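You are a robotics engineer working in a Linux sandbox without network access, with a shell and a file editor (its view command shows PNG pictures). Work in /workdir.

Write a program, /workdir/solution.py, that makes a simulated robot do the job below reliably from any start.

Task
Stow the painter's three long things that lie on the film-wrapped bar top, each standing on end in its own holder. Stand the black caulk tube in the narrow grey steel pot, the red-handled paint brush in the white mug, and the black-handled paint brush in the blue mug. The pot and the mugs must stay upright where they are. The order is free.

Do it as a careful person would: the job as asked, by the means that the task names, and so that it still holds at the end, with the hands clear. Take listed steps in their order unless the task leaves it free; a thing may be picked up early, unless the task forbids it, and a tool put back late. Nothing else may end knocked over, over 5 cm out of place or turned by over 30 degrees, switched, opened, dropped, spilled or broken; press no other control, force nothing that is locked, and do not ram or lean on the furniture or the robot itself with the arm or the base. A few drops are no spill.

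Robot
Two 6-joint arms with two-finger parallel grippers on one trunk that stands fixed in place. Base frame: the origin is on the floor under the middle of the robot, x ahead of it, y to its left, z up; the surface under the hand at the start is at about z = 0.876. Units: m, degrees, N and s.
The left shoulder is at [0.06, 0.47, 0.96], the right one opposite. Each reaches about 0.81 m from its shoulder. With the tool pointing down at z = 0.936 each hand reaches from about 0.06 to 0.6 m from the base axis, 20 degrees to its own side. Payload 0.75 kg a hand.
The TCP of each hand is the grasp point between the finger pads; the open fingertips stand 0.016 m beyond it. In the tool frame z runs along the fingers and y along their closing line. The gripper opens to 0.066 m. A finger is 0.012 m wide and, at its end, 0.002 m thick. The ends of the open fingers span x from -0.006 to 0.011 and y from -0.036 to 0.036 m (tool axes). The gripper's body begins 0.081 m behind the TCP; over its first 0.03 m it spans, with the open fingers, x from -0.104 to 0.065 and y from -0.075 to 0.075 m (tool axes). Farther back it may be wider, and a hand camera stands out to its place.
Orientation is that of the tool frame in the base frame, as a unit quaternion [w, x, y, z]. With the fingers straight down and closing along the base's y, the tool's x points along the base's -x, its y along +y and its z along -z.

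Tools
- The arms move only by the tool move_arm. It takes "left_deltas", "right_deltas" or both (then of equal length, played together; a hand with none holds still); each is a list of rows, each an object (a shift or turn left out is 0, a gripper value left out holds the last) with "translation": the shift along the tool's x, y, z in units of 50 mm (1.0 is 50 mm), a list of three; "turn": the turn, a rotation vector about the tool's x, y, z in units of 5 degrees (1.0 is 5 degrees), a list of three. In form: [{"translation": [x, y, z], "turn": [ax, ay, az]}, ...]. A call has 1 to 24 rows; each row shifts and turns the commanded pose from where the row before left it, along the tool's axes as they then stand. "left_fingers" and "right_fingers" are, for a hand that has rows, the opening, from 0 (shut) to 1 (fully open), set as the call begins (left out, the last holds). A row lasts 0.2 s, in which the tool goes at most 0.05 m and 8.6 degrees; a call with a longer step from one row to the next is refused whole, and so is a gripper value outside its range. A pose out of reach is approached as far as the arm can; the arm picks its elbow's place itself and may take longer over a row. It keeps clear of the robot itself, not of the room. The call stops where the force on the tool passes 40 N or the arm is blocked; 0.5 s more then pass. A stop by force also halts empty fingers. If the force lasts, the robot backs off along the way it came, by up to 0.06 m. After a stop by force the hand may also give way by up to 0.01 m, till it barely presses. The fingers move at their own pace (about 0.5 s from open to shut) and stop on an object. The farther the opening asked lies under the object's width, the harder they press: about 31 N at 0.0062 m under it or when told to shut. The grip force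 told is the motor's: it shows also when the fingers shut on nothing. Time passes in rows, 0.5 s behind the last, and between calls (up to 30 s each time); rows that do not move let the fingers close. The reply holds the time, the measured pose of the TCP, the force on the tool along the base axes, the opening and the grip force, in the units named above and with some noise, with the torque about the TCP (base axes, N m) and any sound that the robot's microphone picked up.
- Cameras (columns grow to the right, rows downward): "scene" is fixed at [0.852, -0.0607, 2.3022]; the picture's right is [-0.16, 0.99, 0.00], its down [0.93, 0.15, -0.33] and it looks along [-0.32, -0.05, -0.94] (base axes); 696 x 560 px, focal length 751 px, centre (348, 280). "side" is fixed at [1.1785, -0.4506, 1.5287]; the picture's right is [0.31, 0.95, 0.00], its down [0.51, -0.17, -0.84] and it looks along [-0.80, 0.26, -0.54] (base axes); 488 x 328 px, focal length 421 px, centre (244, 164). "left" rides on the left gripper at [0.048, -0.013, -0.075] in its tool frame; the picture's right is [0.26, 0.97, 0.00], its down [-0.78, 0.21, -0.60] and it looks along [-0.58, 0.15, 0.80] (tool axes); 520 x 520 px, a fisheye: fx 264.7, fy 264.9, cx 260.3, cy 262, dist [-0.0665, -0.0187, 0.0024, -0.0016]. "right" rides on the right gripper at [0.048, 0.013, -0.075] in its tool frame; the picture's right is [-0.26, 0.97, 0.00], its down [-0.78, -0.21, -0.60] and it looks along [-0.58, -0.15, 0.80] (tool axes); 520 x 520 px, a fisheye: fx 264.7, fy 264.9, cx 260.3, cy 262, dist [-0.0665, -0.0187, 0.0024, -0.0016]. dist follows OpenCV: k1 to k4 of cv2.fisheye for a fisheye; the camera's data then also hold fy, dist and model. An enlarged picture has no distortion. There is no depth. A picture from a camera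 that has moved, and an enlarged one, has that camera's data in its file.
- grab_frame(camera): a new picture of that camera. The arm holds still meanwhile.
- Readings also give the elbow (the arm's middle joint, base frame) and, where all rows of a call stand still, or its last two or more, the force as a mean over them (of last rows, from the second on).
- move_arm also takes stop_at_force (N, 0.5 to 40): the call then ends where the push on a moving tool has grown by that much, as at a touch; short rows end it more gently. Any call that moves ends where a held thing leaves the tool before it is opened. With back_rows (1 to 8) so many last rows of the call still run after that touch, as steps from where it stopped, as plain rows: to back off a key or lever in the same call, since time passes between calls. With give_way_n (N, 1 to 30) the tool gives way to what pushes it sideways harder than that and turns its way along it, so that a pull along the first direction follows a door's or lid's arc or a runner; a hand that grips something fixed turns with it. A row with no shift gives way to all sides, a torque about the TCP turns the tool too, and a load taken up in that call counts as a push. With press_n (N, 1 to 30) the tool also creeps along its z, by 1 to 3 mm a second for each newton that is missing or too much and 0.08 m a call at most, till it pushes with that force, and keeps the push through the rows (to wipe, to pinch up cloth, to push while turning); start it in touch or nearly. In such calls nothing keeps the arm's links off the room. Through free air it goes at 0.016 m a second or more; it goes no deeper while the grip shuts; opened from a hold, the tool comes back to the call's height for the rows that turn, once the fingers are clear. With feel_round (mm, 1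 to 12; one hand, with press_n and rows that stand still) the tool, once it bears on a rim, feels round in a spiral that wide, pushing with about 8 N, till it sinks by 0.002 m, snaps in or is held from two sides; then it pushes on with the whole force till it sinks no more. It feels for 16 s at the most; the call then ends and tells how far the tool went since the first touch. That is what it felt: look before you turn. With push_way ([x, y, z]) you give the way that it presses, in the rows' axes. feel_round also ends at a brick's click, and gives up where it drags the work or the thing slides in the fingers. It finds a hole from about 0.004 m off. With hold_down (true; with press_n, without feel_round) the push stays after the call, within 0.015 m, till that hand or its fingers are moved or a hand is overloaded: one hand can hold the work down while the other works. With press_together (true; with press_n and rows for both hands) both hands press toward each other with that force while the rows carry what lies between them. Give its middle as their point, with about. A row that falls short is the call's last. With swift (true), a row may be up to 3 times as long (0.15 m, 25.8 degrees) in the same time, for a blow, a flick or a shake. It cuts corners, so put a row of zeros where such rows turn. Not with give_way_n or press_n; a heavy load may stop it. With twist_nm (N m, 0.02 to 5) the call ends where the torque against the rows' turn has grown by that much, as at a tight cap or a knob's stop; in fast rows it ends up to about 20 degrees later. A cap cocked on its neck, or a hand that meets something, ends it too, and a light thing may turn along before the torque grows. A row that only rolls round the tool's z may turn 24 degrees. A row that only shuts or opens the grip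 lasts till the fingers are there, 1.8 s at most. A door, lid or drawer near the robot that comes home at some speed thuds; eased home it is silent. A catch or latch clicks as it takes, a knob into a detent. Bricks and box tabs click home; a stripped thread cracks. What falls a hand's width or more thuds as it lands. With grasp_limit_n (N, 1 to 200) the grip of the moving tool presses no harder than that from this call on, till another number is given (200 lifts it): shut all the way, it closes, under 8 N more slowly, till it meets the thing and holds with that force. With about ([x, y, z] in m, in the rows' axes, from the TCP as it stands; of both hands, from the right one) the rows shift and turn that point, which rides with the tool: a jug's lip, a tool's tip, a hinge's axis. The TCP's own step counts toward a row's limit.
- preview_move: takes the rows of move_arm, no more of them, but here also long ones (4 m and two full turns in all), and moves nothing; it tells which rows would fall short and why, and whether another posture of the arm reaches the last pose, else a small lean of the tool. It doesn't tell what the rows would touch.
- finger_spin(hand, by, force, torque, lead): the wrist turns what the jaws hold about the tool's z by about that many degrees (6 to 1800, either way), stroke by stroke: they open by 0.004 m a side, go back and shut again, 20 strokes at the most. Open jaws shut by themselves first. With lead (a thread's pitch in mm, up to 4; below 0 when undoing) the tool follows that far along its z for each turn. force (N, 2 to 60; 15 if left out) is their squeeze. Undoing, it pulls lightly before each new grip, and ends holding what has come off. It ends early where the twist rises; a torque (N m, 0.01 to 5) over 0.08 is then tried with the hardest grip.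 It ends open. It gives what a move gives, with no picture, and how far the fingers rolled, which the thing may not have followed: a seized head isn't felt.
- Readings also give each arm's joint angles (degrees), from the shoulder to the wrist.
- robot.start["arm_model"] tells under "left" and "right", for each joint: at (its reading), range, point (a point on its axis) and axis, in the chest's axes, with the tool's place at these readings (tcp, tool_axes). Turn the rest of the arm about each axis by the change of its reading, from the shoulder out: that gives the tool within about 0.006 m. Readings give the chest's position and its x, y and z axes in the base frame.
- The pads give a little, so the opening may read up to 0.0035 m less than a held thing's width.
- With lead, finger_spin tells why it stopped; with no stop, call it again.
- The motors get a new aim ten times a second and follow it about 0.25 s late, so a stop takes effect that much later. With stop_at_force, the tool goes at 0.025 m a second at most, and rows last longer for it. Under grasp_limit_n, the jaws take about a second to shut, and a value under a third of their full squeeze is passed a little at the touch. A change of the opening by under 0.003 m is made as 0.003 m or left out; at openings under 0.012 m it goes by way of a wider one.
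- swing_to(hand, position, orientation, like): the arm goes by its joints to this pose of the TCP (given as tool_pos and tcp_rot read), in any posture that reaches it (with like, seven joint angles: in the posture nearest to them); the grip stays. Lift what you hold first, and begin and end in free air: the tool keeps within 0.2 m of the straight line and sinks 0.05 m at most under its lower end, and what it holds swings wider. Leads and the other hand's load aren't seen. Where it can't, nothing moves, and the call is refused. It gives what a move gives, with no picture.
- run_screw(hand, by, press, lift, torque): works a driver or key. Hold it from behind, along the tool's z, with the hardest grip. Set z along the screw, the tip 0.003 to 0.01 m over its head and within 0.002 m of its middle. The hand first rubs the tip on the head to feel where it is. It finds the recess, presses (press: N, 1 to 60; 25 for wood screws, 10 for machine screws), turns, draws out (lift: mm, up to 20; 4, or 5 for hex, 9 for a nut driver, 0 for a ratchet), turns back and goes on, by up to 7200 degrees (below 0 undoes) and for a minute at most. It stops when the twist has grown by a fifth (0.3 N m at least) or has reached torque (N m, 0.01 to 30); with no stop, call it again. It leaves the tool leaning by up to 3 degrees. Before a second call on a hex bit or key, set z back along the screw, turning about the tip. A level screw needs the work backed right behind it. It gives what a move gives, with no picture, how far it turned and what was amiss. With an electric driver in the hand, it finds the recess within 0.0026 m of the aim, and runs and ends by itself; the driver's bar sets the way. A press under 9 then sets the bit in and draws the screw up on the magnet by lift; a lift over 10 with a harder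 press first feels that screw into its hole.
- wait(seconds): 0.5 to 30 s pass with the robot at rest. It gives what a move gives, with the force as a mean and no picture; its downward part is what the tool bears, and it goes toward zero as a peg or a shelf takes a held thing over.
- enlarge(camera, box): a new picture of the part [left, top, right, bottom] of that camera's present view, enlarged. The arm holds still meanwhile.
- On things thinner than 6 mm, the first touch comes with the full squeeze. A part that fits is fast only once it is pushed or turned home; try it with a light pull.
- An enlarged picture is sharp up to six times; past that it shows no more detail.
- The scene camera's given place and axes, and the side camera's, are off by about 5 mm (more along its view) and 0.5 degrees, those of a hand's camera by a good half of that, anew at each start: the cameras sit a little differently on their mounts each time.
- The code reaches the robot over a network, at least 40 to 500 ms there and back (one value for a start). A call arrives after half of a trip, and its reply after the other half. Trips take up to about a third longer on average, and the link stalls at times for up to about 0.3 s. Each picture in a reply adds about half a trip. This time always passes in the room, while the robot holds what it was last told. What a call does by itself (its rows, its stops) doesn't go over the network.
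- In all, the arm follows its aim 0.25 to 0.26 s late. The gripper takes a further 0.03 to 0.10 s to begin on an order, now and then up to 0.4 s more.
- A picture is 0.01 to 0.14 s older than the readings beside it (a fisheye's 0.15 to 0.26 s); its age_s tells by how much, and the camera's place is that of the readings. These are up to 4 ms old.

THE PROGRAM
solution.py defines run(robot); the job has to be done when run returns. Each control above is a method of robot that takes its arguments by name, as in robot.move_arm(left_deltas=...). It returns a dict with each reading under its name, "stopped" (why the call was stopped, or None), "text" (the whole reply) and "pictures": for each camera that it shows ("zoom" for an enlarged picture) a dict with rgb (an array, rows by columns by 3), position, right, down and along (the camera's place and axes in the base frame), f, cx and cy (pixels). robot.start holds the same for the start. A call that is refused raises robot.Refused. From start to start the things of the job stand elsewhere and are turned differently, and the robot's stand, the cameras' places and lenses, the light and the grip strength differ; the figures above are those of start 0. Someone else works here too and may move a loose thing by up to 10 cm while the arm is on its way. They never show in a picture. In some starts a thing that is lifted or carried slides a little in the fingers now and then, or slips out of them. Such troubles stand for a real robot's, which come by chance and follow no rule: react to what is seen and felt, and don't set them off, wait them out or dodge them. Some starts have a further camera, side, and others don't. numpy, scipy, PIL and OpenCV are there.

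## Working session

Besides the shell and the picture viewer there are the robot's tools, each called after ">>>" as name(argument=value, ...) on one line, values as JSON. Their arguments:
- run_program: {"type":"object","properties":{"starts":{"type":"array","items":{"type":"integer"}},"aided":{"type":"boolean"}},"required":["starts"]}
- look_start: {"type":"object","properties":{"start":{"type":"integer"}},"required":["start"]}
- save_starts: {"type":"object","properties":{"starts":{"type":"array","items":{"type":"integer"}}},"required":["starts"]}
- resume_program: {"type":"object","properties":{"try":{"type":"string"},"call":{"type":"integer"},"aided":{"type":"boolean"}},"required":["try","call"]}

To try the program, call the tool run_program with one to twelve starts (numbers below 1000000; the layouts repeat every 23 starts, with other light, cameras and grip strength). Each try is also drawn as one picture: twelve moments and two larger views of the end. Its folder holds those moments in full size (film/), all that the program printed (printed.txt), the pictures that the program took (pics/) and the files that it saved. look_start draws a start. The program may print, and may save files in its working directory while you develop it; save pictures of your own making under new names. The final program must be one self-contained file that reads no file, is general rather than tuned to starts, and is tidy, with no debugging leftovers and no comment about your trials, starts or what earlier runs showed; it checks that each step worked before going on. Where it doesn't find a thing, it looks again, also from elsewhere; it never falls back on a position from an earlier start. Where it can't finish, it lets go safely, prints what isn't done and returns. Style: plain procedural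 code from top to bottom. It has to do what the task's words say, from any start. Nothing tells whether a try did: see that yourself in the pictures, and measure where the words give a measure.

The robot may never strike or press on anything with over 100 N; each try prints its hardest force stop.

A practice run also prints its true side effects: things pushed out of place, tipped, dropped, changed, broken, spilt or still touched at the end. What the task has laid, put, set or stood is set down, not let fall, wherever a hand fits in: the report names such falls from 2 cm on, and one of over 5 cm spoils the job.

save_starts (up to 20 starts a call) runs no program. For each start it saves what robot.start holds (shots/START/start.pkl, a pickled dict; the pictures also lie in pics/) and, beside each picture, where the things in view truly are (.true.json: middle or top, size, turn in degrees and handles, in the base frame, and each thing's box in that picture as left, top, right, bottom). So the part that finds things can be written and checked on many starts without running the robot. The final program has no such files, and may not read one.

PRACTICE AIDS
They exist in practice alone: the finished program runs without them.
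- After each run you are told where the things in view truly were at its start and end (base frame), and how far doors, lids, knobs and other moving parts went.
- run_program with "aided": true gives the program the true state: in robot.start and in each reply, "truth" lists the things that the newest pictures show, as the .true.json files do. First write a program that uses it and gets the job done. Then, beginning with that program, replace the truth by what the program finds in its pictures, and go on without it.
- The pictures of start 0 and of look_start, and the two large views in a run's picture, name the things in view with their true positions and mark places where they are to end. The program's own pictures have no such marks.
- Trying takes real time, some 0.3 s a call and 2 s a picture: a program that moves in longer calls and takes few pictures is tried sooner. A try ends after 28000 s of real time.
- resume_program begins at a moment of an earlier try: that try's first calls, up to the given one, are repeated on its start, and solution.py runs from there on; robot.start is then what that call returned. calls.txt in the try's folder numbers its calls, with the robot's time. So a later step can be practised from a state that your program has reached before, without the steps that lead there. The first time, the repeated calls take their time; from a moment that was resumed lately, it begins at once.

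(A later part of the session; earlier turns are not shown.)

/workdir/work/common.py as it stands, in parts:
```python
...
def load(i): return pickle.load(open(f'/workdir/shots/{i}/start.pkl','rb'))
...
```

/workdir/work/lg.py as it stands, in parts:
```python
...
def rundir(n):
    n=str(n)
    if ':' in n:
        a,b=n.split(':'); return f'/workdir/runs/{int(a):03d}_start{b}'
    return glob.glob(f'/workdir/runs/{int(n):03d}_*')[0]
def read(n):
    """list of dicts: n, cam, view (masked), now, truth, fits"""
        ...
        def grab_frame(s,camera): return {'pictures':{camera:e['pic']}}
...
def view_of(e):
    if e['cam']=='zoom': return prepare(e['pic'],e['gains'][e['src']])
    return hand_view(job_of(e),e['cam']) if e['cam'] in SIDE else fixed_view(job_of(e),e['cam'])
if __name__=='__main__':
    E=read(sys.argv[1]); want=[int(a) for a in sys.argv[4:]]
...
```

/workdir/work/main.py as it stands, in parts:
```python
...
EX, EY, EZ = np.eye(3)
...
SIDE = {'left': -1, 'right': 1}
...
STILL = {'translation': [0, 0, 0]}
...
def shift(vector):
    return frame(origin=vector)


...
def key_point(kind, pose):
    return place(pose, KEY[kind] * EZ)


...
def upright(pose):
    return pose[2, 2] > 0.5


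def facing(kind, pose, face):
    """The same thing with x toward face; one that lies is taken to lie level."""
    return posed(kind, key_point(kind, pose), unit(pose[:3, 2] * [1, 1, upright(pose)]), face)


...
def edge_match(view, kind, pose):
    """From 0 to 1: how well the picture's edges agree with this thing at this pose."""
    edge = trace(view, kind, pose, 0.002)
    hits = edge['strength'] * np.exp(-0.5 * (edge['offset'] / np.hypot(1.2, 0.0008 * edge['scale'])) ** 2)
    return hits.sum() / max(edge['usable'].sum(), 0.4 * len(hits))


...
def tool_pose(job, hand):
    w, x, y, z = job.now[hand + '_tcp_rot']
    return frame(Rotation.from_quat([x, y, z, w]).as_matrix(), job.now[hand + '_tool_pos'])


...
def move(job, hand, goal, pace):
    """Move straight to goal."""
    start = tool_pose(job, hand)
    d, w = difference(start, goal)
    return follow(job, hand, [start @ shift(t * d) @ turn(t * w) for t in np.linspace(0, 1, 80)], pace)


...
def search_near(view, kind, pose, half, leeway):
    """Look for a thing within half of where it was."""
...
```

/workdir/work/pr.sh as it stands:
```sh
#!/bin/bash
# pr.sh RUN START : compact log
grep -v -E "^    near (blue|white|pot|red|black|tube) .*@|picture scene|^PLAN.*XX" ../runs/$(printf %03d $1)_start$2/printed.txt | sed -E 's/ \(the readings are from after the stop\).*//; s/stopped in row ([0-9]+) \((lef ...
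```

View /workdir/work/a.png

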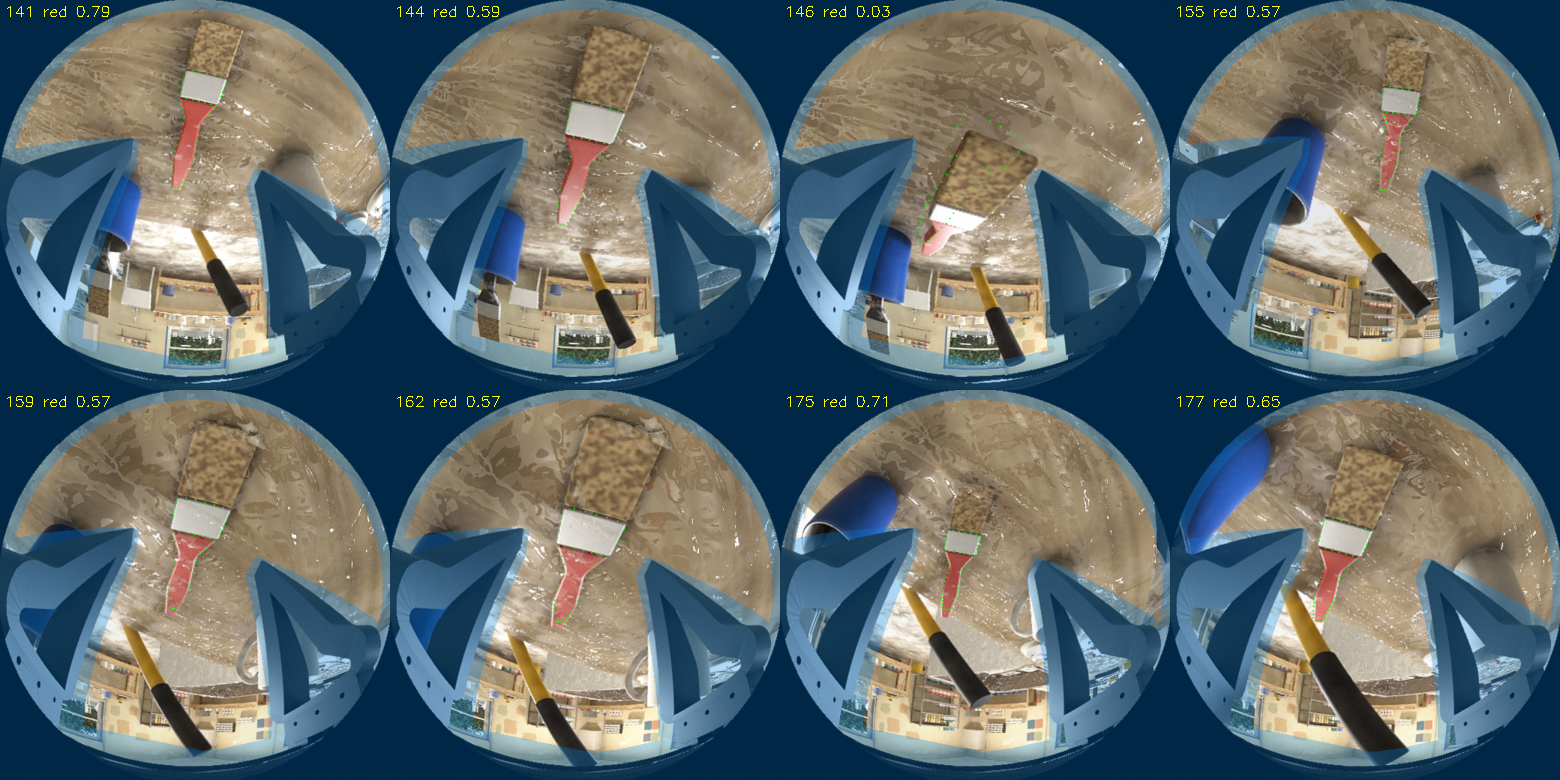

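```bash
cd /workdir/work; cat > tr2.py <<'E'
from lg import *
L=[e for e in pickle.load(open(rundir(sys.argv[1])+'/log.pkl','rb')) if e[0]=='call']; now={}; last=None
for e in L:
    now={**now,**e[4]}
    if e[4].get('truth'):
        t=[t for t in e[4]['truth'] if t['name'].startswith(sys.argv[2]) and 'centre' in t]
        if t:
            t=t[0]; k=(t['centre'],t['yaw'],t['tilt'])
            if k!=last: print(e[1],e[2],e[3].get('camera',''),'t',now['time_s'],k,t['foot_top_z'],'L',now['left_tool_pos'],'R',now['right_tool_pos'])
            last=k
E
python3 tr2.py 21:6 sash; echo; python3 tr2.py 21:112 paint; echo; python3 tr2.py 21:21 paint;  echo; python3 tr2.py 20:109 sash; cat ../runs/021_start6/*.txt | grep -v "^ " | head -20; ls ../runs/021_start6
```

```text
0 start  t 0.0 ([0.442, 0.25, 0.895], 180.0, 0) [0.886, 0.903] L [0.2986, 0.1921, 1.1309] R [0.2815, -0.0702, 1.0836]
145 move_arm  t 215.6 ([0.494, 0.238, 0.915], 171.0, 12) [0.884, 0.946] L [0.3957, 0.2489, 0.935] R [0.1376, -0.2037, 1.1029]
146 grab_frame left t 215.6 ([0.492, 0.239, 0.905], 174.0, 51) [0.878, 0.932] L [0.3957, 0.2489, 0.935] R [0.1376, -0.2037, 1.1029]
147 move_arm  t 217.5 ([0.495, 0.218, 0.879], -168.0, 18) [0.853, 0.905] L [0.3955, 0.2492, 0.9345] R [0.1376, -0.2037, 1.1029]
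148 move_arm  t 220.8 ([0.519, 0.199, 0.878], -159.0, 15) [0.853, 0.904] L [0.369, 0.2501, 1.0245] R [0.1376, -0.2037, 1.1029]
149 move_arm  t 222.1 ([0.519, 0.199, 0.875], -158.0, 5) [0.863, 0.886] L [0.3672, 0.2492, 1.041] R [0.1376, -0.2037, 1.1029]
150 move_arm  t 226.1 ([0.514, 0.213, 0.875], -153.0, 5) [0.863, 0.886] L [0.1372, 0.2018, 1.1002] R [0.1376, -0.2037, 1.1029]
151 grab_frame scene t 226.1 ([0.515, 0.214, 0.875], -153.0, 5) [0.863, 0.886] L [0.1372, 0.2018, 1.1002] R [0.1376, -0.2037, 1.1029]
152 move_arm  t 236.9 ([0.513, 0.24, 0.874], -144.0, 2) [0.864, 0.884] L [0.4765, 0.1888, 1.0195] R [0.1376, -0.2037, 1.1029]
153 move_arm  t 238.0 ([0.513, 0.242, 0.875], -144.0, 1) [0.865, 0.885] L [0.4827, 0.1894, 1.0125] R [0.1376, -0.2037, 1.1029]
156 move_arm  t 240.9 ([0.514, 0.244, 0.875], -144.0, 1) [0.865, 0.884] L [0.4762, 0.2143, 0.9402] R [0.1376, -0.2037, 1.1029]
157 move_arm  t 242.0 ([0.515, 0.244, 0.875], -145.0, 1) [0.865, 0.885] L [0.4738, 0.2164, 0.9361] R [0.1376, -0.2037, 1.1029]
158 move_arm  t 243.1 ([0.515, 0.245, 0.875], -145.0, 1) [0.865, 0.885] L [0.4742, 0.2164, 0.9443] R [0.1376, -0.2037, 1.1029]
159 grab_frame left t 243.1 ([0.516, 0.245, 0.875], -145.0, 1) [0.865, 0.885] L [0.4742, 0.2164, 0.9443] R [0.1376, -0.2037, 1.1029]
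160 move_arm  t 245.1 ([0.516, 0.246, 0.874], -145.0, 1) [0.864, 0.884] L [0.478, 0.2181, 0.9328] R [0.1376, -0.2037, 1.1029]
161 move_arm  t 246.4 ([0.517, 0.247, 0.875], -145.0, 1) [0.865, 0.885] L [0.4781, 0.2213, 0.922] R [0.1376, -0.2037, 1.1029]
162 grab_frame left t 246.4 ([0.517, 0.247, 0.874], -145.0, 1) [0.865, 0.884] L [0.4781, 0.2213, 0.922] R [0.1376, -0.2037, 1.1029]
163 move_arm  t 248.2 ([0.517, 0.248, 0.875], -145.0, 1) [0.865, 0.885] L [0.4793, 0.2244, 0.9132] R [0.1376, -0.2037, 1.1029]
164 move_arm  t 249.5 ([0.518, 0.249, 0.875], -145.0, 1) [0.865, 0.885] L [0.4808, 0.2229, 0.9063] R [0.1376, -0.2037, 1.1029]
165 move_arm  t 250.8 ([0.519, 0.25, 0.874], -145.0, 1) [0.865, 0.884] L [0.4805, 0.2226, 0.9032] R [0.1376, -0.2037, 1.1029]
166 move_arm  t 251.9 ([0.519, 0.251, 0.875], -145.0, 1) [0.865, 0.885] L [0.4805, 0.2226, 0.9031] R [0.1376, -0.2037, 1.1029]
167 move_arm  t 253.0 ([0.519, 0.25, 0.877], -145.0, 2) [0.865, 0.889] L [0.4803, 0.2226, 0.9032] R [0.1376, -0.2037, 1.1029]
168 move_arm  t 254.4 ([0.519, 0.25, 0.877], -144.0, 0) [0.868, 0.886] L [0.4803, 0.2226, 0.9032] R [0.1376, -0.2037, 1.1029]
169 move_arm  t 257.8 ([0.517, 0.251, 0.877], -142.0, 1) [0.867, 0.887] L [0.4581, 0.2065, 0.9864] R [0.1376, -0.2037, 1.1029]
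170 move_arm  t 259.3 ([0.518, 0.25, 0.877], -141.0, 0) [0.868, 0.886] L [0.4553, 0.205, 1.0094] R [0.1376, -0.2037, 1.1029]
171 move_arm  t 264.3 ([0.518, 0.249, 0.877], -140.0, 1) [0.867, 0.887] L [0.1376, 0.1993, 1.1041] R [0.1376, -0.2037, 1.1029]
173 move_arm  t 273.4 ([0.58, 0.297, 0.891], -142.0, 7) [0.868, 0.913] L [0.4837, 0.2256, 1.014] R [0.1376, -0.2037, 1.1029]
174 grab_frame scene t 273.4 ([0.582, 0.298, 0.892], -142.0, 8) [0.868, 0.916] L [0.4837, 0.2256, 1.014] R [0.1376, -0.2037, 1.1029]
175 grab_frame left t 273.4 ([0.585, 0.302, 0.893], -141.0, 9) [0.868, 0.917] L [0.4837, 0.2256, 1.014] R [0.1376, -0.2037, 1.1029]
176 move_arm  t 276.7 ([0.612, 0.301, 0.892], -146.0, 1) [0.882, 0.903] L [0.5435, 0.2698, 0.9611] R [0.1376, -0.2037, 1.1029]

0 start  t 0.0 ([0.385, -0.031, 0.895], -100.0, 0) [0.887, 0.903] L [0.2617, 0.1252, 1.0845] R [0.3092, -0.1735, 1.1107]
113 move_arm  t 168.3 ([0.387, -0.032, 0.895], -99.0, 0) [0.887, 0.904] L [0.1398, 0.2012, 1.0985] R [0.3804, -0.068, 0.9063]
114 move_arm  t 170.6 ([0.375, -0.044, 0.915], -100.0, 1) [0.906, 0.923] L [0.1398, 0.2012, 1.0985] R [0.3674, -0.0815, 0.9396]
115 move_arm  t 172.9 ([0.358, -0.053, 0.903], -68.0, 90) [0.868, 0.937] L [0.1398, 0.2012, 1.0985] R [0.3694, -0.0778, 0.9686]
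136 move_arm  t 206.2 ([0.357, -0.054, 0.903], -68.0, 90) [0.868, 0.937] L [0.1398, 0.2012, 1.0985] R [0.3598, -0.06, 0.9066]
203 move_arm  t 330.9 ([0.36, -0.052, 0.903], -68.0, 90) [0.869, 0.937] L [0.1363, 0.1997, 1.1039] R [0.3631, -0.0601, 0.9066]
204 move_arm  t 333.4 ([0.36, -0.052, 0.903], -67.0, 90) [0.868, 0.937] L [0.1362, 0.1998, 1.104] R [0.3629, -0.0599, 0.9067]
228 move_arm  t 372.2 ([0.355, -0.054, 0.903], -70.0, 92) [0.868, 0.937] L [0.1361, 0.2007, 1.1047] R [0.3616, -0.0708, 0.9076]
229 move_arm  t 375.0 ([0.356, -0.054, 0.903], -70.0, 90) [0.868, 0.937] L [0.1361, 0.2007, 1.1047] R [0.3614, -0.0705, 0.9077]
305 move_arm  t 501.1 ([0.358, -0.053, 0.903], -68.0, 90) [0.868, 0.938] L [0.1377, 0.2025, 1.1053] R [0.3653, -0.0716, 0.9064]

0 start  t 0.0 ([0.439, 0.17, 0.895], -180.0, 0) [0.886, 0.903] L [0.3077, 0.1757, 1.1058] R [0.2792, -0.0783, 1.0837]
104 move_arm  t 132.8 ([0.44, 0.166, 0.898], -179.0, 6) [0.883, 0.913] L [0.3887, 0.1605, 0.9068] R [0.139, -0.2025, 1.1048]
105 move_arm  t 135.6 ([0.417, 0.178, 0.895], -177.0, 0) [0.886, 0.903] L [0.3723, 0.1642, 0.9451] R [0.139, -0.2025, 1.1049]

0 start  t 0.0 ([0.442, 0.15, 0.895], 180.0, 0) [0.886, 0.903] L [0.2751, 0.0925, 1.0841] R [0.2694, -0.1074, 1.0847]
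133 move_arm  t 225.3 ([0.498, 0.138, 0.909], 179.0, 36) [0.88, 0.937] L [0.4121, 0.1558, 0.9642] R [0.1393, -0.1994, 1.0979]
134 move_arm  t 226.6 ([0.492, 0.126, 0.895], -175.0, 1) [0.885, 0.904] L [0.4088, 0.1607, 0.9568] R [0.1393, -0.1995, 1.0979]
135 grab_frame left t 226.6 ([0.492, 0.128, 0.896], -175.0, 1) [0.886, 0.906] L [0.4088, 0.1607, 0.9568] R [0.1393, -0.1995, 1.0979]
136 move_arm  t 231.8 ([0.492, 0.13, 0.894], -175.0, 1) [0.884, 0.904] L [0.1419, 0.2004, 1.0889] R [0.1393, -0.1995, 1.0979]
153 move_arm  t 260.6 ([0.492, 0.131, 0.894], -176.0, 1) [0.885, 0.904] L [0.4577, 0.1329, 0.9036] R [0.1393, -0.1995, 1.0981]
154 move_arm  t 263.1 ([0.49, 0.147, 0.928], -176.0, 3) [0.917, 0.94] L [0.4557, 0.1491, 0.9365] R [0.1393, -0.1995, 1.0981]
155 move_arm  t 264.8 ([0.492, 0.147, 0.958], -176.0, 5) [0.947, 0.97] L [0.4578, 0.1485, 0.9645] R [0.1393, -0.1995, 1.0981]
157 move_arm  t 272.0 ([0.481, 0.247, 1.119], 87.0, 64) [1.03, 1.207] L [0.48, 0.2731, 1.1483] R [0.1393, -0.1996, 1.0981]
158 move_arm  t 274.6 ([0.494, 0.315, 1.143], 32.0, 78) [1.032, 1.254] L [0.4976, 0.3182, 1.1824] R [0.1393, -0.1996, 1.0981]
160 grab_frame scene t 274.6 ([0.494, 0.316, 1.143], 32.0, 78) [1.032, 1.254] L [0.4976, 0.3182, 1.1824] R [0.1393, -0.1996, 1.0981]
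161 grab_frame left t 274.6 ([0.494, 0.316, 1.143], 31.0, 78) [1.032, 1.254] L [0.4976, 0.3182, 1.1824] R [0.1393, -0.1996, 1.0981]
163 move_arm  t 281.0 ([0.497, 0.314, 1.151], 15.0, 81) [1.04, 1.262] L [0.4987, 0.3135, 1.1913] R [0.1393, -0.1996, 1.0981]
164 move_arm  t 282.7 ([0.503, 0.308, 1.141], 13.0, 81) [1.03, 1.251] L [0.5048, 0.3074, 1.1813] R [0.1393, -0.1996, 1.0981]
165 move_arm  t 284.3 ([0.502, 0.307, 1.125], 13.0, 80) [1.014, 1.235] L [0.5041, 0.3061, 1.1652] R [0.1393, -0.1996, 1.0981]
166 move_arm  t 285.9 ([0.501, 0.308, 1.108], 10.0, 80) [0.998, 1.219] L [0.5036, 0.3067, 1.1492] R [0.1393, -0.1996, 1.0981]
167 move_arm  t 287.4 ([0.503, 0.309, 1.1], 9.0, 80) [0.989, 1.211] L [0.5051, 0.3082, 1.1412] R [0.1393, -0.1996, 1.0981]
169 enlarge left t 287.4 ([0.503, 0.309, 1.099], 9.0, 80) [0.989, 1.21] L [0.5051, 0.3082, 1.1412] R [0.1393, -0.1996, 1.0981]
170 move_arm  t 290.2 ([0.504, 0.309, 1.085], 14.0, 80) [0.974, 1.196] L [0.5065, 0.3081, 1.1267] R [0.1393, -0.1996, 1.0981]
171 move_arm  t 291.9 ([0.503, 0.308, 1.069], 12.0, 80) [0.958, 1.18] L [0.5056, 0.3074, 1.1111] R [0.1393, -0.1996, 1.0981]
172 move_arm  t 293.6 ([0.503, 0.308, 1.054], 12.0, 80) [0.943, 1.164] L [0.5057, 0.3072, 1.0957] R [0.1393, -0.1996, 1.0981]
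173 grab_frame left t 293.6 ([0.503, 0.308, 1.053], 11.0, 80) [0.943, 1.164] L [0.5057, 0.3072, 1.0957] R [0.1393, -0.1996, 1.0981]
175 move_arm  t 296.1 ([0.504, 0.309, 1.041], 10.0, 80) [0.93, 1.151] L [0.5066, 0.3079, 1.083] R [0.1394, -0.1996, 1.0979]
176 move_arm  t 297.6 ([0.504, 0.308, 1.028], 11.0, 80) [0.917, 1.139] L [0.5072, 0.3064, 1.0705] R [0.1394, -0.1996, 1.0979]
177 move_arm  t 299.1 ([0.503, 0.31, 1.015], 12.0, 80) [0.904, 1.126] L [0.5059, 0.308, 1.0578] R [0.1394, -0.1996, 1.0979]
178 move_arm  t 300.6 ([0.503, 0.307, 1.003], 12.0, 80) [0.893, 1.114] L [0.5066, 0.306, 1.0464] R [0.1394, -0.1996, 1.0979]
179 move_arm  t 302.0 ([0.503, 0.308, 0.994], 11.0, 80) [0.883, 1.104] L [0.5068, 0.3061, 1.037] R [0.1394, -0.1996, 1.0979]
180 move_arm  t 303.4 ([0.504, 0.308, 0.994], 12.0, 79) [0.883, 1.104] L [0.5085, 0.3068, 1.0367] R [0.1394, -0.1996, 1.0979]
181 move_arm  t 304.7 ([0.504, 0.308, 0.994], 13.0, 79) [0.883, 1.104] L [0.5083, 0.3071, 1.0366] R [0.1394, -0.1996, 1.0979]
182 move_arm  t 306.0 ([0.503, 0.308, 0.994], 13.0, 79) [0.883, 1.104] L [0.5072, 0.3067, 1.0365] R [0.1394, -0.1996, 1.0979]
185 move_arm  t 309.9 ([0.503, 0.308, 0.994], 12.0, 79) [0.883, 1.104] L [0.5068, 0.3067, 1.0364] R [0.1394, -0.1996, 1.0979]
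186 move_arm  t 311.8 ([0.521, 0.313, 0.983], 11.0, 60) [0.883, 1.083] L [0.5065, 0.3073, 1.0355] R [0.1394, -0.1996, 1.0979]
1 3.5 s move_arm
2 6.9 s move_arm
3 7.1 s grab_frame
4 17.5 s move_arm
5 17.7 s grab_frame
6 18.4 s grab_frame
7 20.4 s move_arm
8 21.5 s move_arm
9 22.6 s move_arm
10 22.8 s grab_frame
11 24.6 s move_arm
12 25.7 s move_arm
13 25.9 s grab_frame
14 27.4 s move_arm
15 28.7 s move_arm
16 30.1 s move_arm
17 31.4 s move_arm
18 32.6 s move_arm
19 33.9 s move_arm
20 35.6 s move_arm
calls.txt
film
film.png
log.pkl
pics
printed.txt
solution.py
```

```bash
cd /workdir/work; ./pr.sh 21 21 | grep -n -A32 "PLAN black" | head -75 | cut -c1-200; python3 lg.py 21:21 3 520 210 213 216 ; cp a.png b.png; python3 lg.py 21:112 3 520 292 295 297; python3 -c "
import cv2,numpy as np
cv2.imwrite('a.png',np.vstack([cv2.imread('b.png'),cv2.imread('a.png')]))"
```

```text
52:PLAN black cost 0.65 left tilt 15
53-  #91 picture left
54-    near black 0.53 [392.,153.,897.] ax[-0.999,-0.045,0.027]
55-  #94 picture left
56-    near black 0.51 [391.,158.,890.] ax[-0.999,-0.049,0.014]
57-  #96 picture left
58-    near black 0.28 [392.,162.,892.] ax[-0.998,-0.053,0.017]
59-    offset [-10.7,-15.,0.]
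60-    CREEP short 12.3 Fz 17 z 907.8
61-    EASE z 908.0 Fz 7
62-  #104 t133 left rows 4 {'left_fingers': 0} pos [388.7,160.5,906.8] F [-2.,2.,5.] w 0.0372  
63-  #105 t136 left rows 8 {} pos [372.3,164.2,945.1] F [-4.,4.,-3.] w 0.0000 stopped in row 8 (left hand): the held thing left the tool; the commanded pose is now the measu
64-Setback: the black-handled brush slipped out of the fingers.
65-  #106 t137 left rows 4 {'left_fingers': 1} pos [372.4,164.1,945.3] F [-4.,4.,-2.] w 0.0657  
66-    bar tube 0.40 [775.,-510.,903.] ax[-0.003,-0.979,0.203]
67-    bar black 0.71 [381.,183.,892.] ax[-1.,-0.028,0.003]
68:PLAN black cost 0.74 left tilt 15
69-  #113 picture left
70-    near black 0.56 [369.,157.,896.] ax[-0.996,-0.088,0.028]
71-  #116 picture left
72-    near black 0.33 [369.,164.,889.] ax[-0.996,-0.089,0.009]
73-  #119 picture left
74-    near black 0.21 [371.,167.,890.] ax[-0.991,0.134,0.01]
75-Setback: the black-handled brush is not where it was.
76-  #120 t160 left rows 4 {'left_fingers': 1} pos [365.9,164.1,929.2] F [-6.,6.,0.] w 0.0657  
77-    bar tube 0.37 [776.,-510.,903.] ax[0.,-0.979,0.204]
78-PLAN red cost 0.74 left tilt 15
79-  #128 picture left
80-    near red 0.79 [396.,231.,897.] ax[-0.999,-0.048,0.]
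81-  #131 picture left
82-    near red 0.54 [396.,237.,890.] ax[-0.999,-0.046,-0.026]
83-  #133 picture left
84-    near red 0.32 [397.,242.,892.] ax[-0.998,-0.055,-0.02]
85-    offset [-12.9,-15.,0.]
86-    CREEP short 12.2 Fz 23 z 907.4
87-    EASE z 907.7 Fz 6
88-  #141 t190 left rows 4 {'left_fingers': 0} pos [394.,241.4,907.2] F [1.,-2.,6.] w 0.0374  
89-  #145 t197 left rows 24 {} pos [415.5,313.,1056.9] F [-0.,2.,-1.] w 0.0000 stopped in row 7 (left hand): the held thing left the tool; the commanded pose is now the meas
90-Setback: the red-handled brush slipped out of the fingers.
91-  #146 t199 left rows 4 {'left_fingers': 1} pos [415.4,312.8,1056.8] F [0.,1.,0.] w 0.0655  
92-    bar tube 0.40 [773.,-510.,903.] ax[-0.01,-0.979,0.202]
93-    bar red 0.93 [378.,388.,892.] ax[-0.373,0.926,-0.055]
94-PLAN red cost 0.90 left tilt 25
95-  #151 picture left
96-    near red 0.87 [383.,374.,895.] ax[-0.449,0.877,-0.173]
97-  #153 picture left
98-    near red 0.86 [380.,378.,894.] ax[-0.459,0.872,-0.171]
99-  #155 picture left
100-    near red 0.80 [380.,383.,893.] ax[-0.465,0.869,-0.167]
--
130:PLAN black cost 0.35 left tilt 15
131-  #210 picture left
132-    near black 0.58 [369.,157.,896.] ax[-0.996,-0.089,0.03]
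133-  #213 picture left
134-    near black 0.35 [369.,164.,888.] ax[-0.996,-0.089,0.009]
135-  #216 picture left
136-    near black 0.24 [370.,168.,892.] ax[-0.993,0.112,0.021]
137-Setback: the black-handled brush is not where it was.
138-  #217 t301 left rows 4 {'left_fingers': 1} pos [365.6,164.7,926.6] F [-3.,3.,2.] w 0.0660  
139-    bar tube 0.40 [775.,-510.,903.] ax[-0.01,-0.979,0.201]
140-    bar red 0.47 [545.,517.,892.] ax[0.577,0.816,0.028]
141:PLAN black cost 0.35 left tilt 15
142-  #225 picture left
143-    near black 0.58 [369.,157.,896.] ax[-0.996,-0.09,0.025]
144-  #228 picture left
145-    near black 0.34 [369.,165.,888.] ax[-0.996,-0.091,0.009]
146-  #231 picture left
147-    near black 0.24 [370.,167.,892.] ax[-0.992,0.124,0.011]
148-Setback: the black-handled brush is not where it was.
149-  #232 t325 left rows 4 {'left_fingers': 1} pos [367.2,166.1,929.] F [-0.,-2.,6.] w 0.0660  
150-    bar tube 0.43 [775.,-510.,903.] ax[-0.011,-0.979,0.202]
151-    bar red 0.47 [545.,517.,892.] ax[0.571,0.821,0.024]
152:PLAN black cost 0.36 left tilt 15
153-  #240 picture left
154-    near black 0.58 [369.,157.,896.] ax[-0.996,-0.089,0.028]
```

View /workdir/work/a.png

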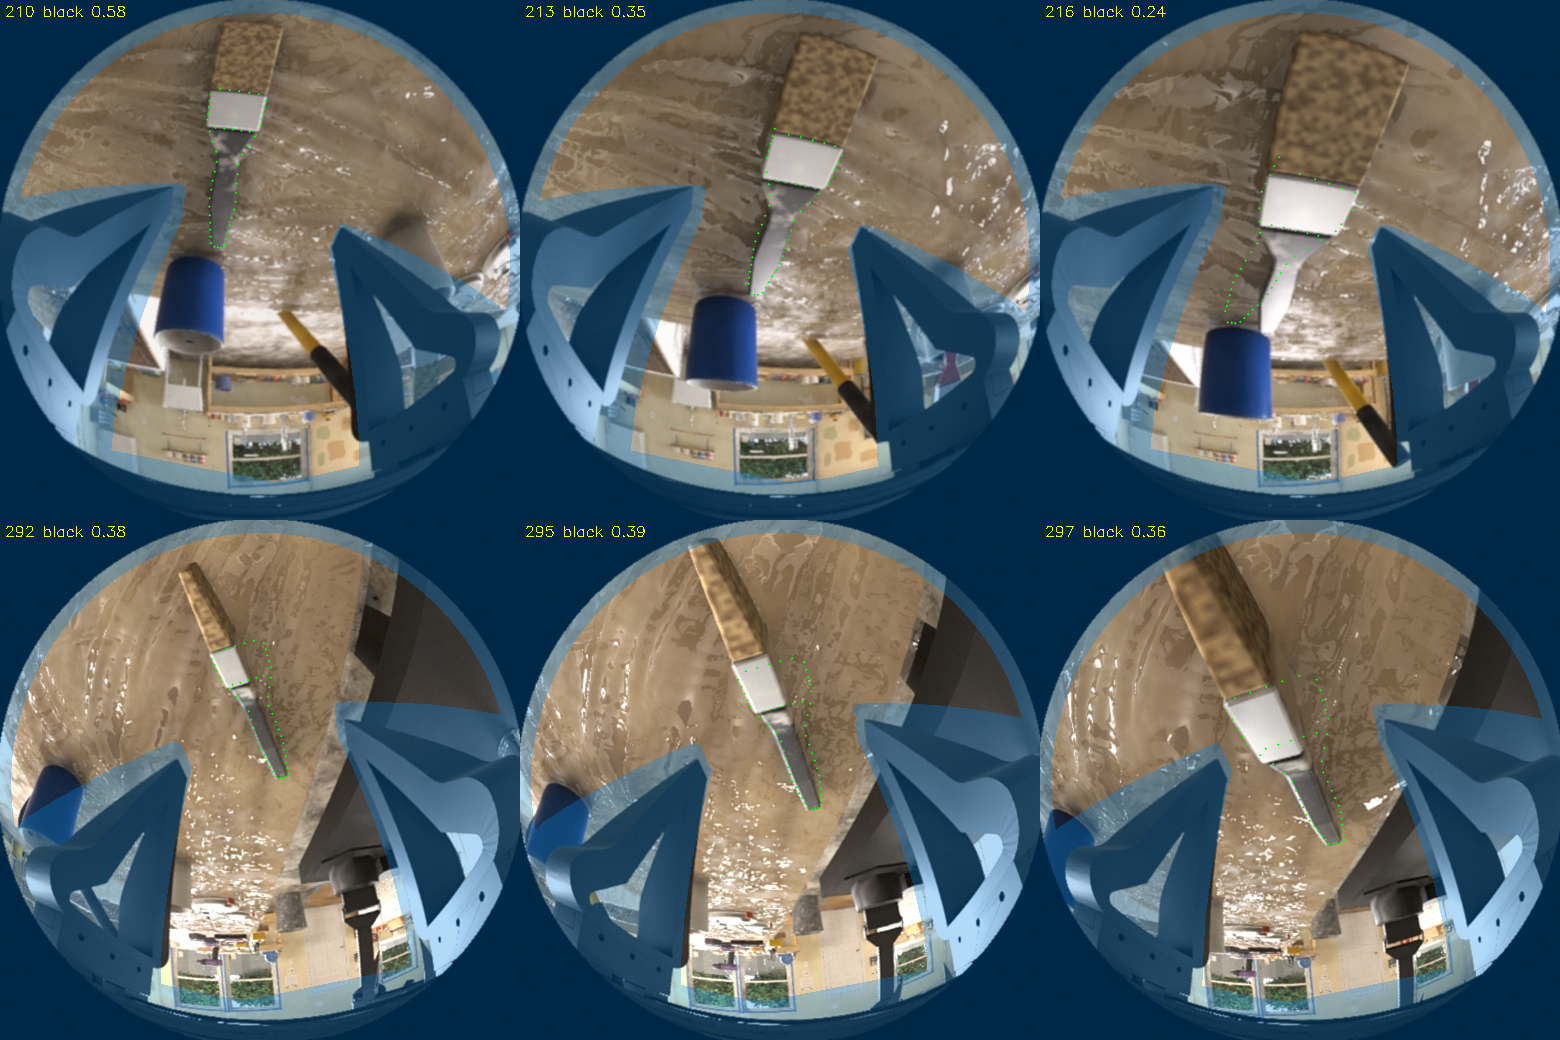

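```bash
cd /workdir/work; cat > slip_test.py <<'E'

def run(robot):
    job = SimpleNamespace(robot=robot, now=robot.start, held=None)
    hand = 'left' if robot.start['left_width'] < 0.05 else 'right'
    def show():
        n=job.now; p=np.array(n[hand+'_tool_pos'])
        t=min([t for t in n['truth'] if 'brush' in t['name']], key=lambda t: np.linalg.norm(np.array(t['centre'])-p))
        print('t',n['time_s'],np.round(p*1000,1),'w',n[hand+'_width'],'gf',n[hand+'_grasp_force'],'F',n[hand+'_force'],'rel',np.round((np.array(t['centre'])-p)*1000),t['yaw'],t['tilt'],t['foot_top_z'],n['stopped'])
    job.now=robot.move_arm(**{hand+'_deltas':[STILL]}); show()
    robot.grab_frame(camera=hand)
    for i in range(22):
        move(job, hand, shift(0.006*EZ) @ tool_pose(job, hand), 0.25); show()
        if i in (6,12): robot.grab_frame(camera=hand)
        if job.now[hand+'_width']<0.01: break
    for i in range(3):
        job.now=robot.move_arm(**{hand+'_deltas':[STILL]*10}); show()
E
cat main.py slip_test.py > ../solution.py; grep -n "^10[3-6] " ../runs/021_start21/calls.txt; python3 - <<'E'
import pickle
L=[e for e in pickle.load(open('/workdir/runs/021_start21/log.pkl','rb')) if e[0]=='call']
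for e in L:
    if e[1] in (104,105,141,142,143,145): print(e[1],e[2],e[4].get('time_s'),e[4].get('left_grasp_force'),e[4]['text'][:200].replace('\n',' / '))
E
awk '$2>131 && $2<137' ../runs/021_start21/calls.txt;  awk '$2>189 && $2<198' ../runs/021_start21/calls.txt
```

```text
103:103 131.2 s move_arm
104:104 132.8 s move_arm
105:105 135.6 s move_arm
106:106 137.4 s move_arm
104 move_arm 132.8 29.0 time_s: 132.8 / left_tool_pos: [0.3887, 0.1605, 0.9068] / left_tcp_rot: [0.133, -0.029, 0.991, 0.003] / left_force: [-1.6, 2.5, 4.7] / left_mean force: [-2.01, 2.63, 5.53] / left_ft_torque: [-0.18, -0.01, -0.04
105 move_arm 135.6 20.6 time_s: 135.6 / left_tool_pos: [0.3723, 0.1642, 0.9451] / left_tcp_rot: [0.115, -0.026, 0.993, 0.023] / left_force: [-3.5, 4.4, -2.6] / left_ft_torque: [-0.29, -0.24, -0.08] / left_width: 0.0 / left_grasp_force: 
141 move_arm 190.1 29.0 time_s: 190.1 / left_tool_pos: [0.394, 0.2414, 0.9072] / left_tcp_rot: [0.135, -0.027, 0.99, 0.001] / left_force: [0.6, -1.8, 6.5] / left_mean force: [-0.2, -1.52, 6.06] / left_ft_torque: [0.14, 0.17, 0.1] / left
142 move_arm 192.3 28.5 time_s: 192.3 / left_tool_pos: [0.3902, 0.2597, 0.949] / left_tcp_rot: [0.115, -0.025, 0.993, 0.016] / left_force: [-0.5, -0.3, -11.0] / left_ft_torque: [-0.19, -0.31, -0.04] / left_width: 0.0374 / left_grasp_for
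143 move_arm 193.6 28.7 time_s: 193.6 / left_tool_pos: [0.3952, 0.2567, 0.9664] / left_tcp_rot: [0.132, -0.026, 0.991, 0.003] / left_force: [2.3, -0.8, -7.5] / left_ft_torque: [0.2, 0.36, 0.08] / left_width: 0.0374 / left_grasp_force: 2
145 move_arm 197.2 20.2 time_s: 197.2 / left_tool_pos: [0.4155, 0.313, 1.0569] / left_tcp_rot: [0.232, 0.228, 0.938, 0.124] / left_force: [-0.4, 1.6, -1.1] / left_ft_torque: [-0.18, 0.01, -0.02] / left_width: 0.0 / left_grasp_force: 20.
103 131.2 s move_arm
104 132.8 s move_arm
105 135.6 s move_arm
141 190.1 s move_arm
142 192.3 s move_arm
143 193.6 s move_arm
144 193.6 s grab_frame
145 197.2 s move_arm
```

>>> resume_program(try="runs/021_start21", call=104, aided=true)

```text
start 21: the program ran to its end; ended at 151 s after 15 calls; force stops 0; side effects: none; picture: runs/022_start21/film.png
truly, at the start (base frame, m): latex caulk tube middle [0.49, -0.141, 0.903], turned 90.0 degrees; stick pot top [0.59, -0.317, 0.88], turned 22.0 degrees; sash brush middle [0.441, 0.25, 0.895], turned -180.0 degrees; mug top [0.49, 0.408, 0.883], turned 0.0 degrees; paint brush middle [0.439, 0.17, 0.895], turned -180.0 degrees; mug top [0.6, 0.16, 0.892], turned 0.0 degrees; mug middle [0.617, 0.16, 0.933], turned 0.0 degrees; mug middle [0.508, 0.408, 0.923], turned 0.0 degrees; stirrer pot middle [0.59, -0.317, 0.926], turned 22.0 degrees
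truly, at the end (base frame, m): latex caulk tube middle [0.593, -0.316, 1.02], turned -47.0 degrees; stick pot top [0.59, -0.317, 0.88], turned 22.0 degrees; sash brush middle [0.441, 0.25, 0.895], turned -180.0 degrees; mug top [0.49, 0.408, 0.883], turned 0.0 degrees; paint brush middle [0.433, 0.184, 0.895], turned -166.0 degrees; mug top [0.6, 0.16, 0.892], turned 0.0 degrees; mug middle [0.617, 0.16, 0.933], turned 0.0 degrees; mug middle [0.508, 0.408, 0.923], turned 0.0 degrees
t 133.6 [388.8 160.5 906.8] w 0.0372 gf 29.0 F [-0.8, 2.3, 5.4] rel [51.  6. -9.] -179.0 6 [0.883, 0.913] None
t 134.8 [387.3 161.9 906.9] w 0.0372 gf 28.5 F [-3.1, 4.8, -1.0] rel [52.  6. -9.] -179.0 6 [0.883, 0.913] None
t 135.8 [385.2 163.7 907.3] w 0.0372 gf 28.9 F [-6.4, 7.0, -5.1] rel [52.  5. -9.] -179.0 7 [0.883, 0.914] None
t 136.8 [384.3 164.6 908.1] w 0.0372 gf 29.1 F [-4.8, 5.0, -6.4] rel [51.  5. -9.] -179.0 7 [0.883, 0.915] None
t 137.8 [383.9 165.4 909.9] w 0.0372 gf 29.2 F [-3.3, 3.3, -8.8] rel [51.  6. -9.] -179.0 8 [0.884, 0.917] None
t 138.8 [384.4 165.2 914. ] w 0.0372 gf 29.1 F [-1.8, 1.9, -10.5] rel [51.  6. -9.] -179.0 8 [0.888, 0.922] None
t 139.8 [384.7 165.1 918.7] w 0.0372 gf 29.1 F [-1.0, 0.2, -10.7] rel [ 51.   6. -10.] -179.0 8 [0.892, 0.927] None
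t 140.8 [384.2 165.5 924.2] w 0.0372 gf 28.7 F [-1.2, 1.6, -10.5] rel [51.  6. -9.] -179.0 8 [0.898, 0.932] None
t 141.9 [383.9 165.7 930. ] w 0.0372 gf 28.7 F [-2.1, 0.9, -10.5] rel [51.  6. -9.] -179.0 8 [0.904, 0.938] None
t 143.6 [384.7 165.1 937.1] w 0.0 gf 21.3 F [-2.3, 3.1, -2.6] rel [ 48.  19. -42.] -166.0 0 [0.886, 0.903] stopped in row 2 (left hand): the held thing left the tool; the commanded pose is now the measured one
t 146.2 [384.7 165.  937.2] w 0.0 gf 21.4 F [-3.0, 1.9, -1.1] rel [ 48.  19. -42.] -166.0 0 [0.886, 0.903] None
t 148.8 [384.7 165.  937.3] w 0.0 gf 21.5 F [-2.0, 2.6, -1.9] rel [ 48.  19. -42.] -166.0 0 [0.886, 0.903] None
t 151.4 [384.7 165.  937.4] w 0.0 gf 21.6 F [-1.8, 1.7, -0.9] rel [ 48.  19. -42.] -166.0 0 [0.886, 0.903] None
```

```bash
cd /workdir/work; cat > mk_near.py <<'E'
from lg import *
import os
S=[]
for d in sorted(glob.glob('/workdir/runs/01[89]_*')+glob.glob('/workdir/runs/02[01]_*')):
    n=os.path.basename(d); E=read(f"{int(n[:3])}:{n[9:]}"); prev=None
    for e in E:
        if e['cam'] in SIDE and e['fits'] and e['fits'][0][0]=='fit' and e['fits'][0][1] in ('red','black','tube') and not upright(e['fits'][0][3]) and e['now'][e['cam']+'_width']>0.06:
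            k=e['fits'][0][1]; t=[t for t in e['truth'] if t['name']=={'red':'sash brush','black':'paint brush','tube':'latex caulk tube'}[k]]
            S.append(dict(run=n,n=e['n'],kind=k,pic=e['pic'],now=e['now'],cam=e['cam'],gains=e['gains'],src=e['src'],score=e['fits'][0][2],pose=e['fits'][0][3],truth=t[0] if t else None))
pickle.dump(S,open('near.pkl','wb')); print(len(S))
E
python3 mk_near.py; cat > nr1.py <<'E'
from lg import *
import main
from multiprocessing import Pool
S=pickle.load(open('near.pkl','rb'))
# triples
T=[S[i:i+3] for i in range(len(S)-2) if len({(s['run'],s['kind']) for s in S[i:i+3]})==1 and S[i+2]['n']-S[i]['n']<12 and S[i]['now'][S[i]['cam']+'_tool_pos'][2]>0.985 and S[i+2]['now'][S[i]['cam']+'_tool_pos'][2]<0.96 and S[i]['kind']!='tube']
def work(t):
    pose=t[0]['pose']; k=t[0]['kind']; out=[]
    for s in t:
        v=view_of(s); sc,p=search_near(v,k,pose,0.015,0.012); 
        out.append((sc,edge_match(v,k,p),np.degrees(np.arctan2(p[1,2],p[0,2])),key_point(k,p))); pose=facing(k,p,EZ)
    return out
if __name__=='__main__':
    with Pool(2) as P: R=P.map(work,T)
    for k in ('black','red'):
        A=np.array([[o[0] for o in r] for t,r in zip(T,R) if t[0]['kind']==k])
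        print(k,len(A),'mean',A.mean(0).round(2),'p10',np.percentile(A,10,axis=0).round(2),'min',A.min(0).round(2))
    for t,r in zip(T,R):
        dy=(r[2][2]-r[0][2]+180)%360-180
        if min(o[0] for o in r)<float(sys.argv[1]) or abs(dy)>2.5: print(t[0]['run'],[s['n'] for s in t],t[0]['kind'],[f'{o[0]:.2f}/{o[1]:.2f}' for o in r],'dyaw %.1f'%dy,np.round((r[2][3]-r[1][3])*1000,1))
E
time OMP_NUM_THREADS=1 python3 nr1.py 0.42
```

```text
322
black 44 mean [0.6  0.55 0.51] p10 [0.54 0.38 0.29] min [0.34 0.33 0.21]
red 31 mean [0.78 0.67 0.54] p10 [0.72 0.51 0.33] min [0.57 0.47 0.03]
018_start103 [79, 82, 85] black ['0.55/0.55', '0.48/0.48', '0.37/0.37'] dyaw -4.6 [3.3 0.1 2.4]
018_start103 [213, 216, 218] red ['0.79/0.79', '0.47/0.61', '0.31/0.51'] dyaw 0.9 [3.5 0.7 4.2]
019_start1 [176, 179, 181] red ['0.77/0.77', '0.47/0.59', '0.37/0.56'] dyaw 0.8 [1.7 3.  0.7]
020_start106 [77, 80, 82] black ['0.55/0.55', '0.48/0.48', '0.40/0.46'] dyaw 0.2 [-0.   1.3  0.3]
020_start106 [161, 164, 166] red ['0.77/0.77', '0.61/0.65', '0.40/0.54'] dyaw -0.2 [ 0.1  1.8 -0. ]
020_start107 [141, 144, 147] red ['0.78/0.78', '0.52/0.62', '0.33/0.51'] dyaw -0.0 [0.5 1.4 0.4]
020_start109 [141, 143, 145] red ['0.66/0.66', '0.51/0.64', '0.40/0.62'] dyaw -0.6 [-0.2 -1.4  0.6]
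020_start110 [125, 128, 130] black ['0.59/0.59', '0.50/0.50', '0.32/0.45'] dyaw 0.5 [0.8 1.  1.9]
020_start110 [180, 183, 186] red ['0.78/0.78', '0.49/0.62', '0.35/0.56'] dyaw 0.7 [1.3 1.8 2.7]
021_start112 [123, 126, 128] black ['0.36/0.39', '0.38/0.39', '0.38/0.39'] dyaw 0.4 [ 1.8 -3.1  4.4]
021_start112 [190, 193, 195] black ['0.34/0.40', '0.40/0.40', '0.43/0.43'] dyaw 0.4 [0.3 2.3 1.2]
021_start112 [213, 216, 219] black ['0.34/0.40', '0.33/0.37', '0.38/0.40'] dyaw 0.3 [-0.7  3.2  0.8]
021_start112 [292, 295, 297] black ['0.36/0.38', '0.38/0.39', '0.39/0.40'] dyaw 1.1 [1.  5.1 2.2]
021_start21 [91, 94, 96] black ['0.54/0.54', '0.51/0.51', '0.28/0.45'] dyaw 0.8 [1.3 3.7 2. ]
021_start21 [113, 116, 119] black ['0.56/0.56', '0.33/0.48', '0.21/0.23'] dyaw -12.8 [2.1 3.4 1.3]
021_start21 [128, 131, 133] red ['0.79/0.79', '0.54/0.61', '0.32/0.51'] dyaw 0.5 [0.9 4.3 1.7]
021_start21 [210, 213, 216] black ['0.58/0.58', '0.35/0.49', '0.24/0.24'] dyaw -11.5 [0.9 3.2 3.7]
021_start21 [225, 228, 231] black ['0.58/0.58', '0.34/0.50', '0.24/0.24'] dyaw -12.2 [0.7 1.8 4.3]
021_start21 [240, 243, 245] black ['0.58/0.58', '0.38/0.50', '0.22/0.43'] dyaw 0.2 [1.3 3.  1.5]
021_start22 [129, 132, 134] red ['0.77/0.77', '0.66/0.72', '0.40/0.55'] dyaw 0.2 [ 1.5  0.1 -0.1]
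021_start5 [135, 140, 144] red ['0.73/0.73', '0.60/0.64', '0.41/0.56'] dyaw 0.3 [-0.4  0.3  1. ]
021_start6 [141, 144, 146] red ['0.79/0.79', '0.59/0.65', '0.03/0.10'] dyaw -13.1 [-3.1  1.8  2.7]
021_start9 [99, 102, 104] red ['0.76/0.76', '0.53/0.57', '0.40/0.52'] dyaw -0.3 [-1.2  1.5  0.6]
real	0m18.712s
user	0m34.079s
sys	0m0.468s
```

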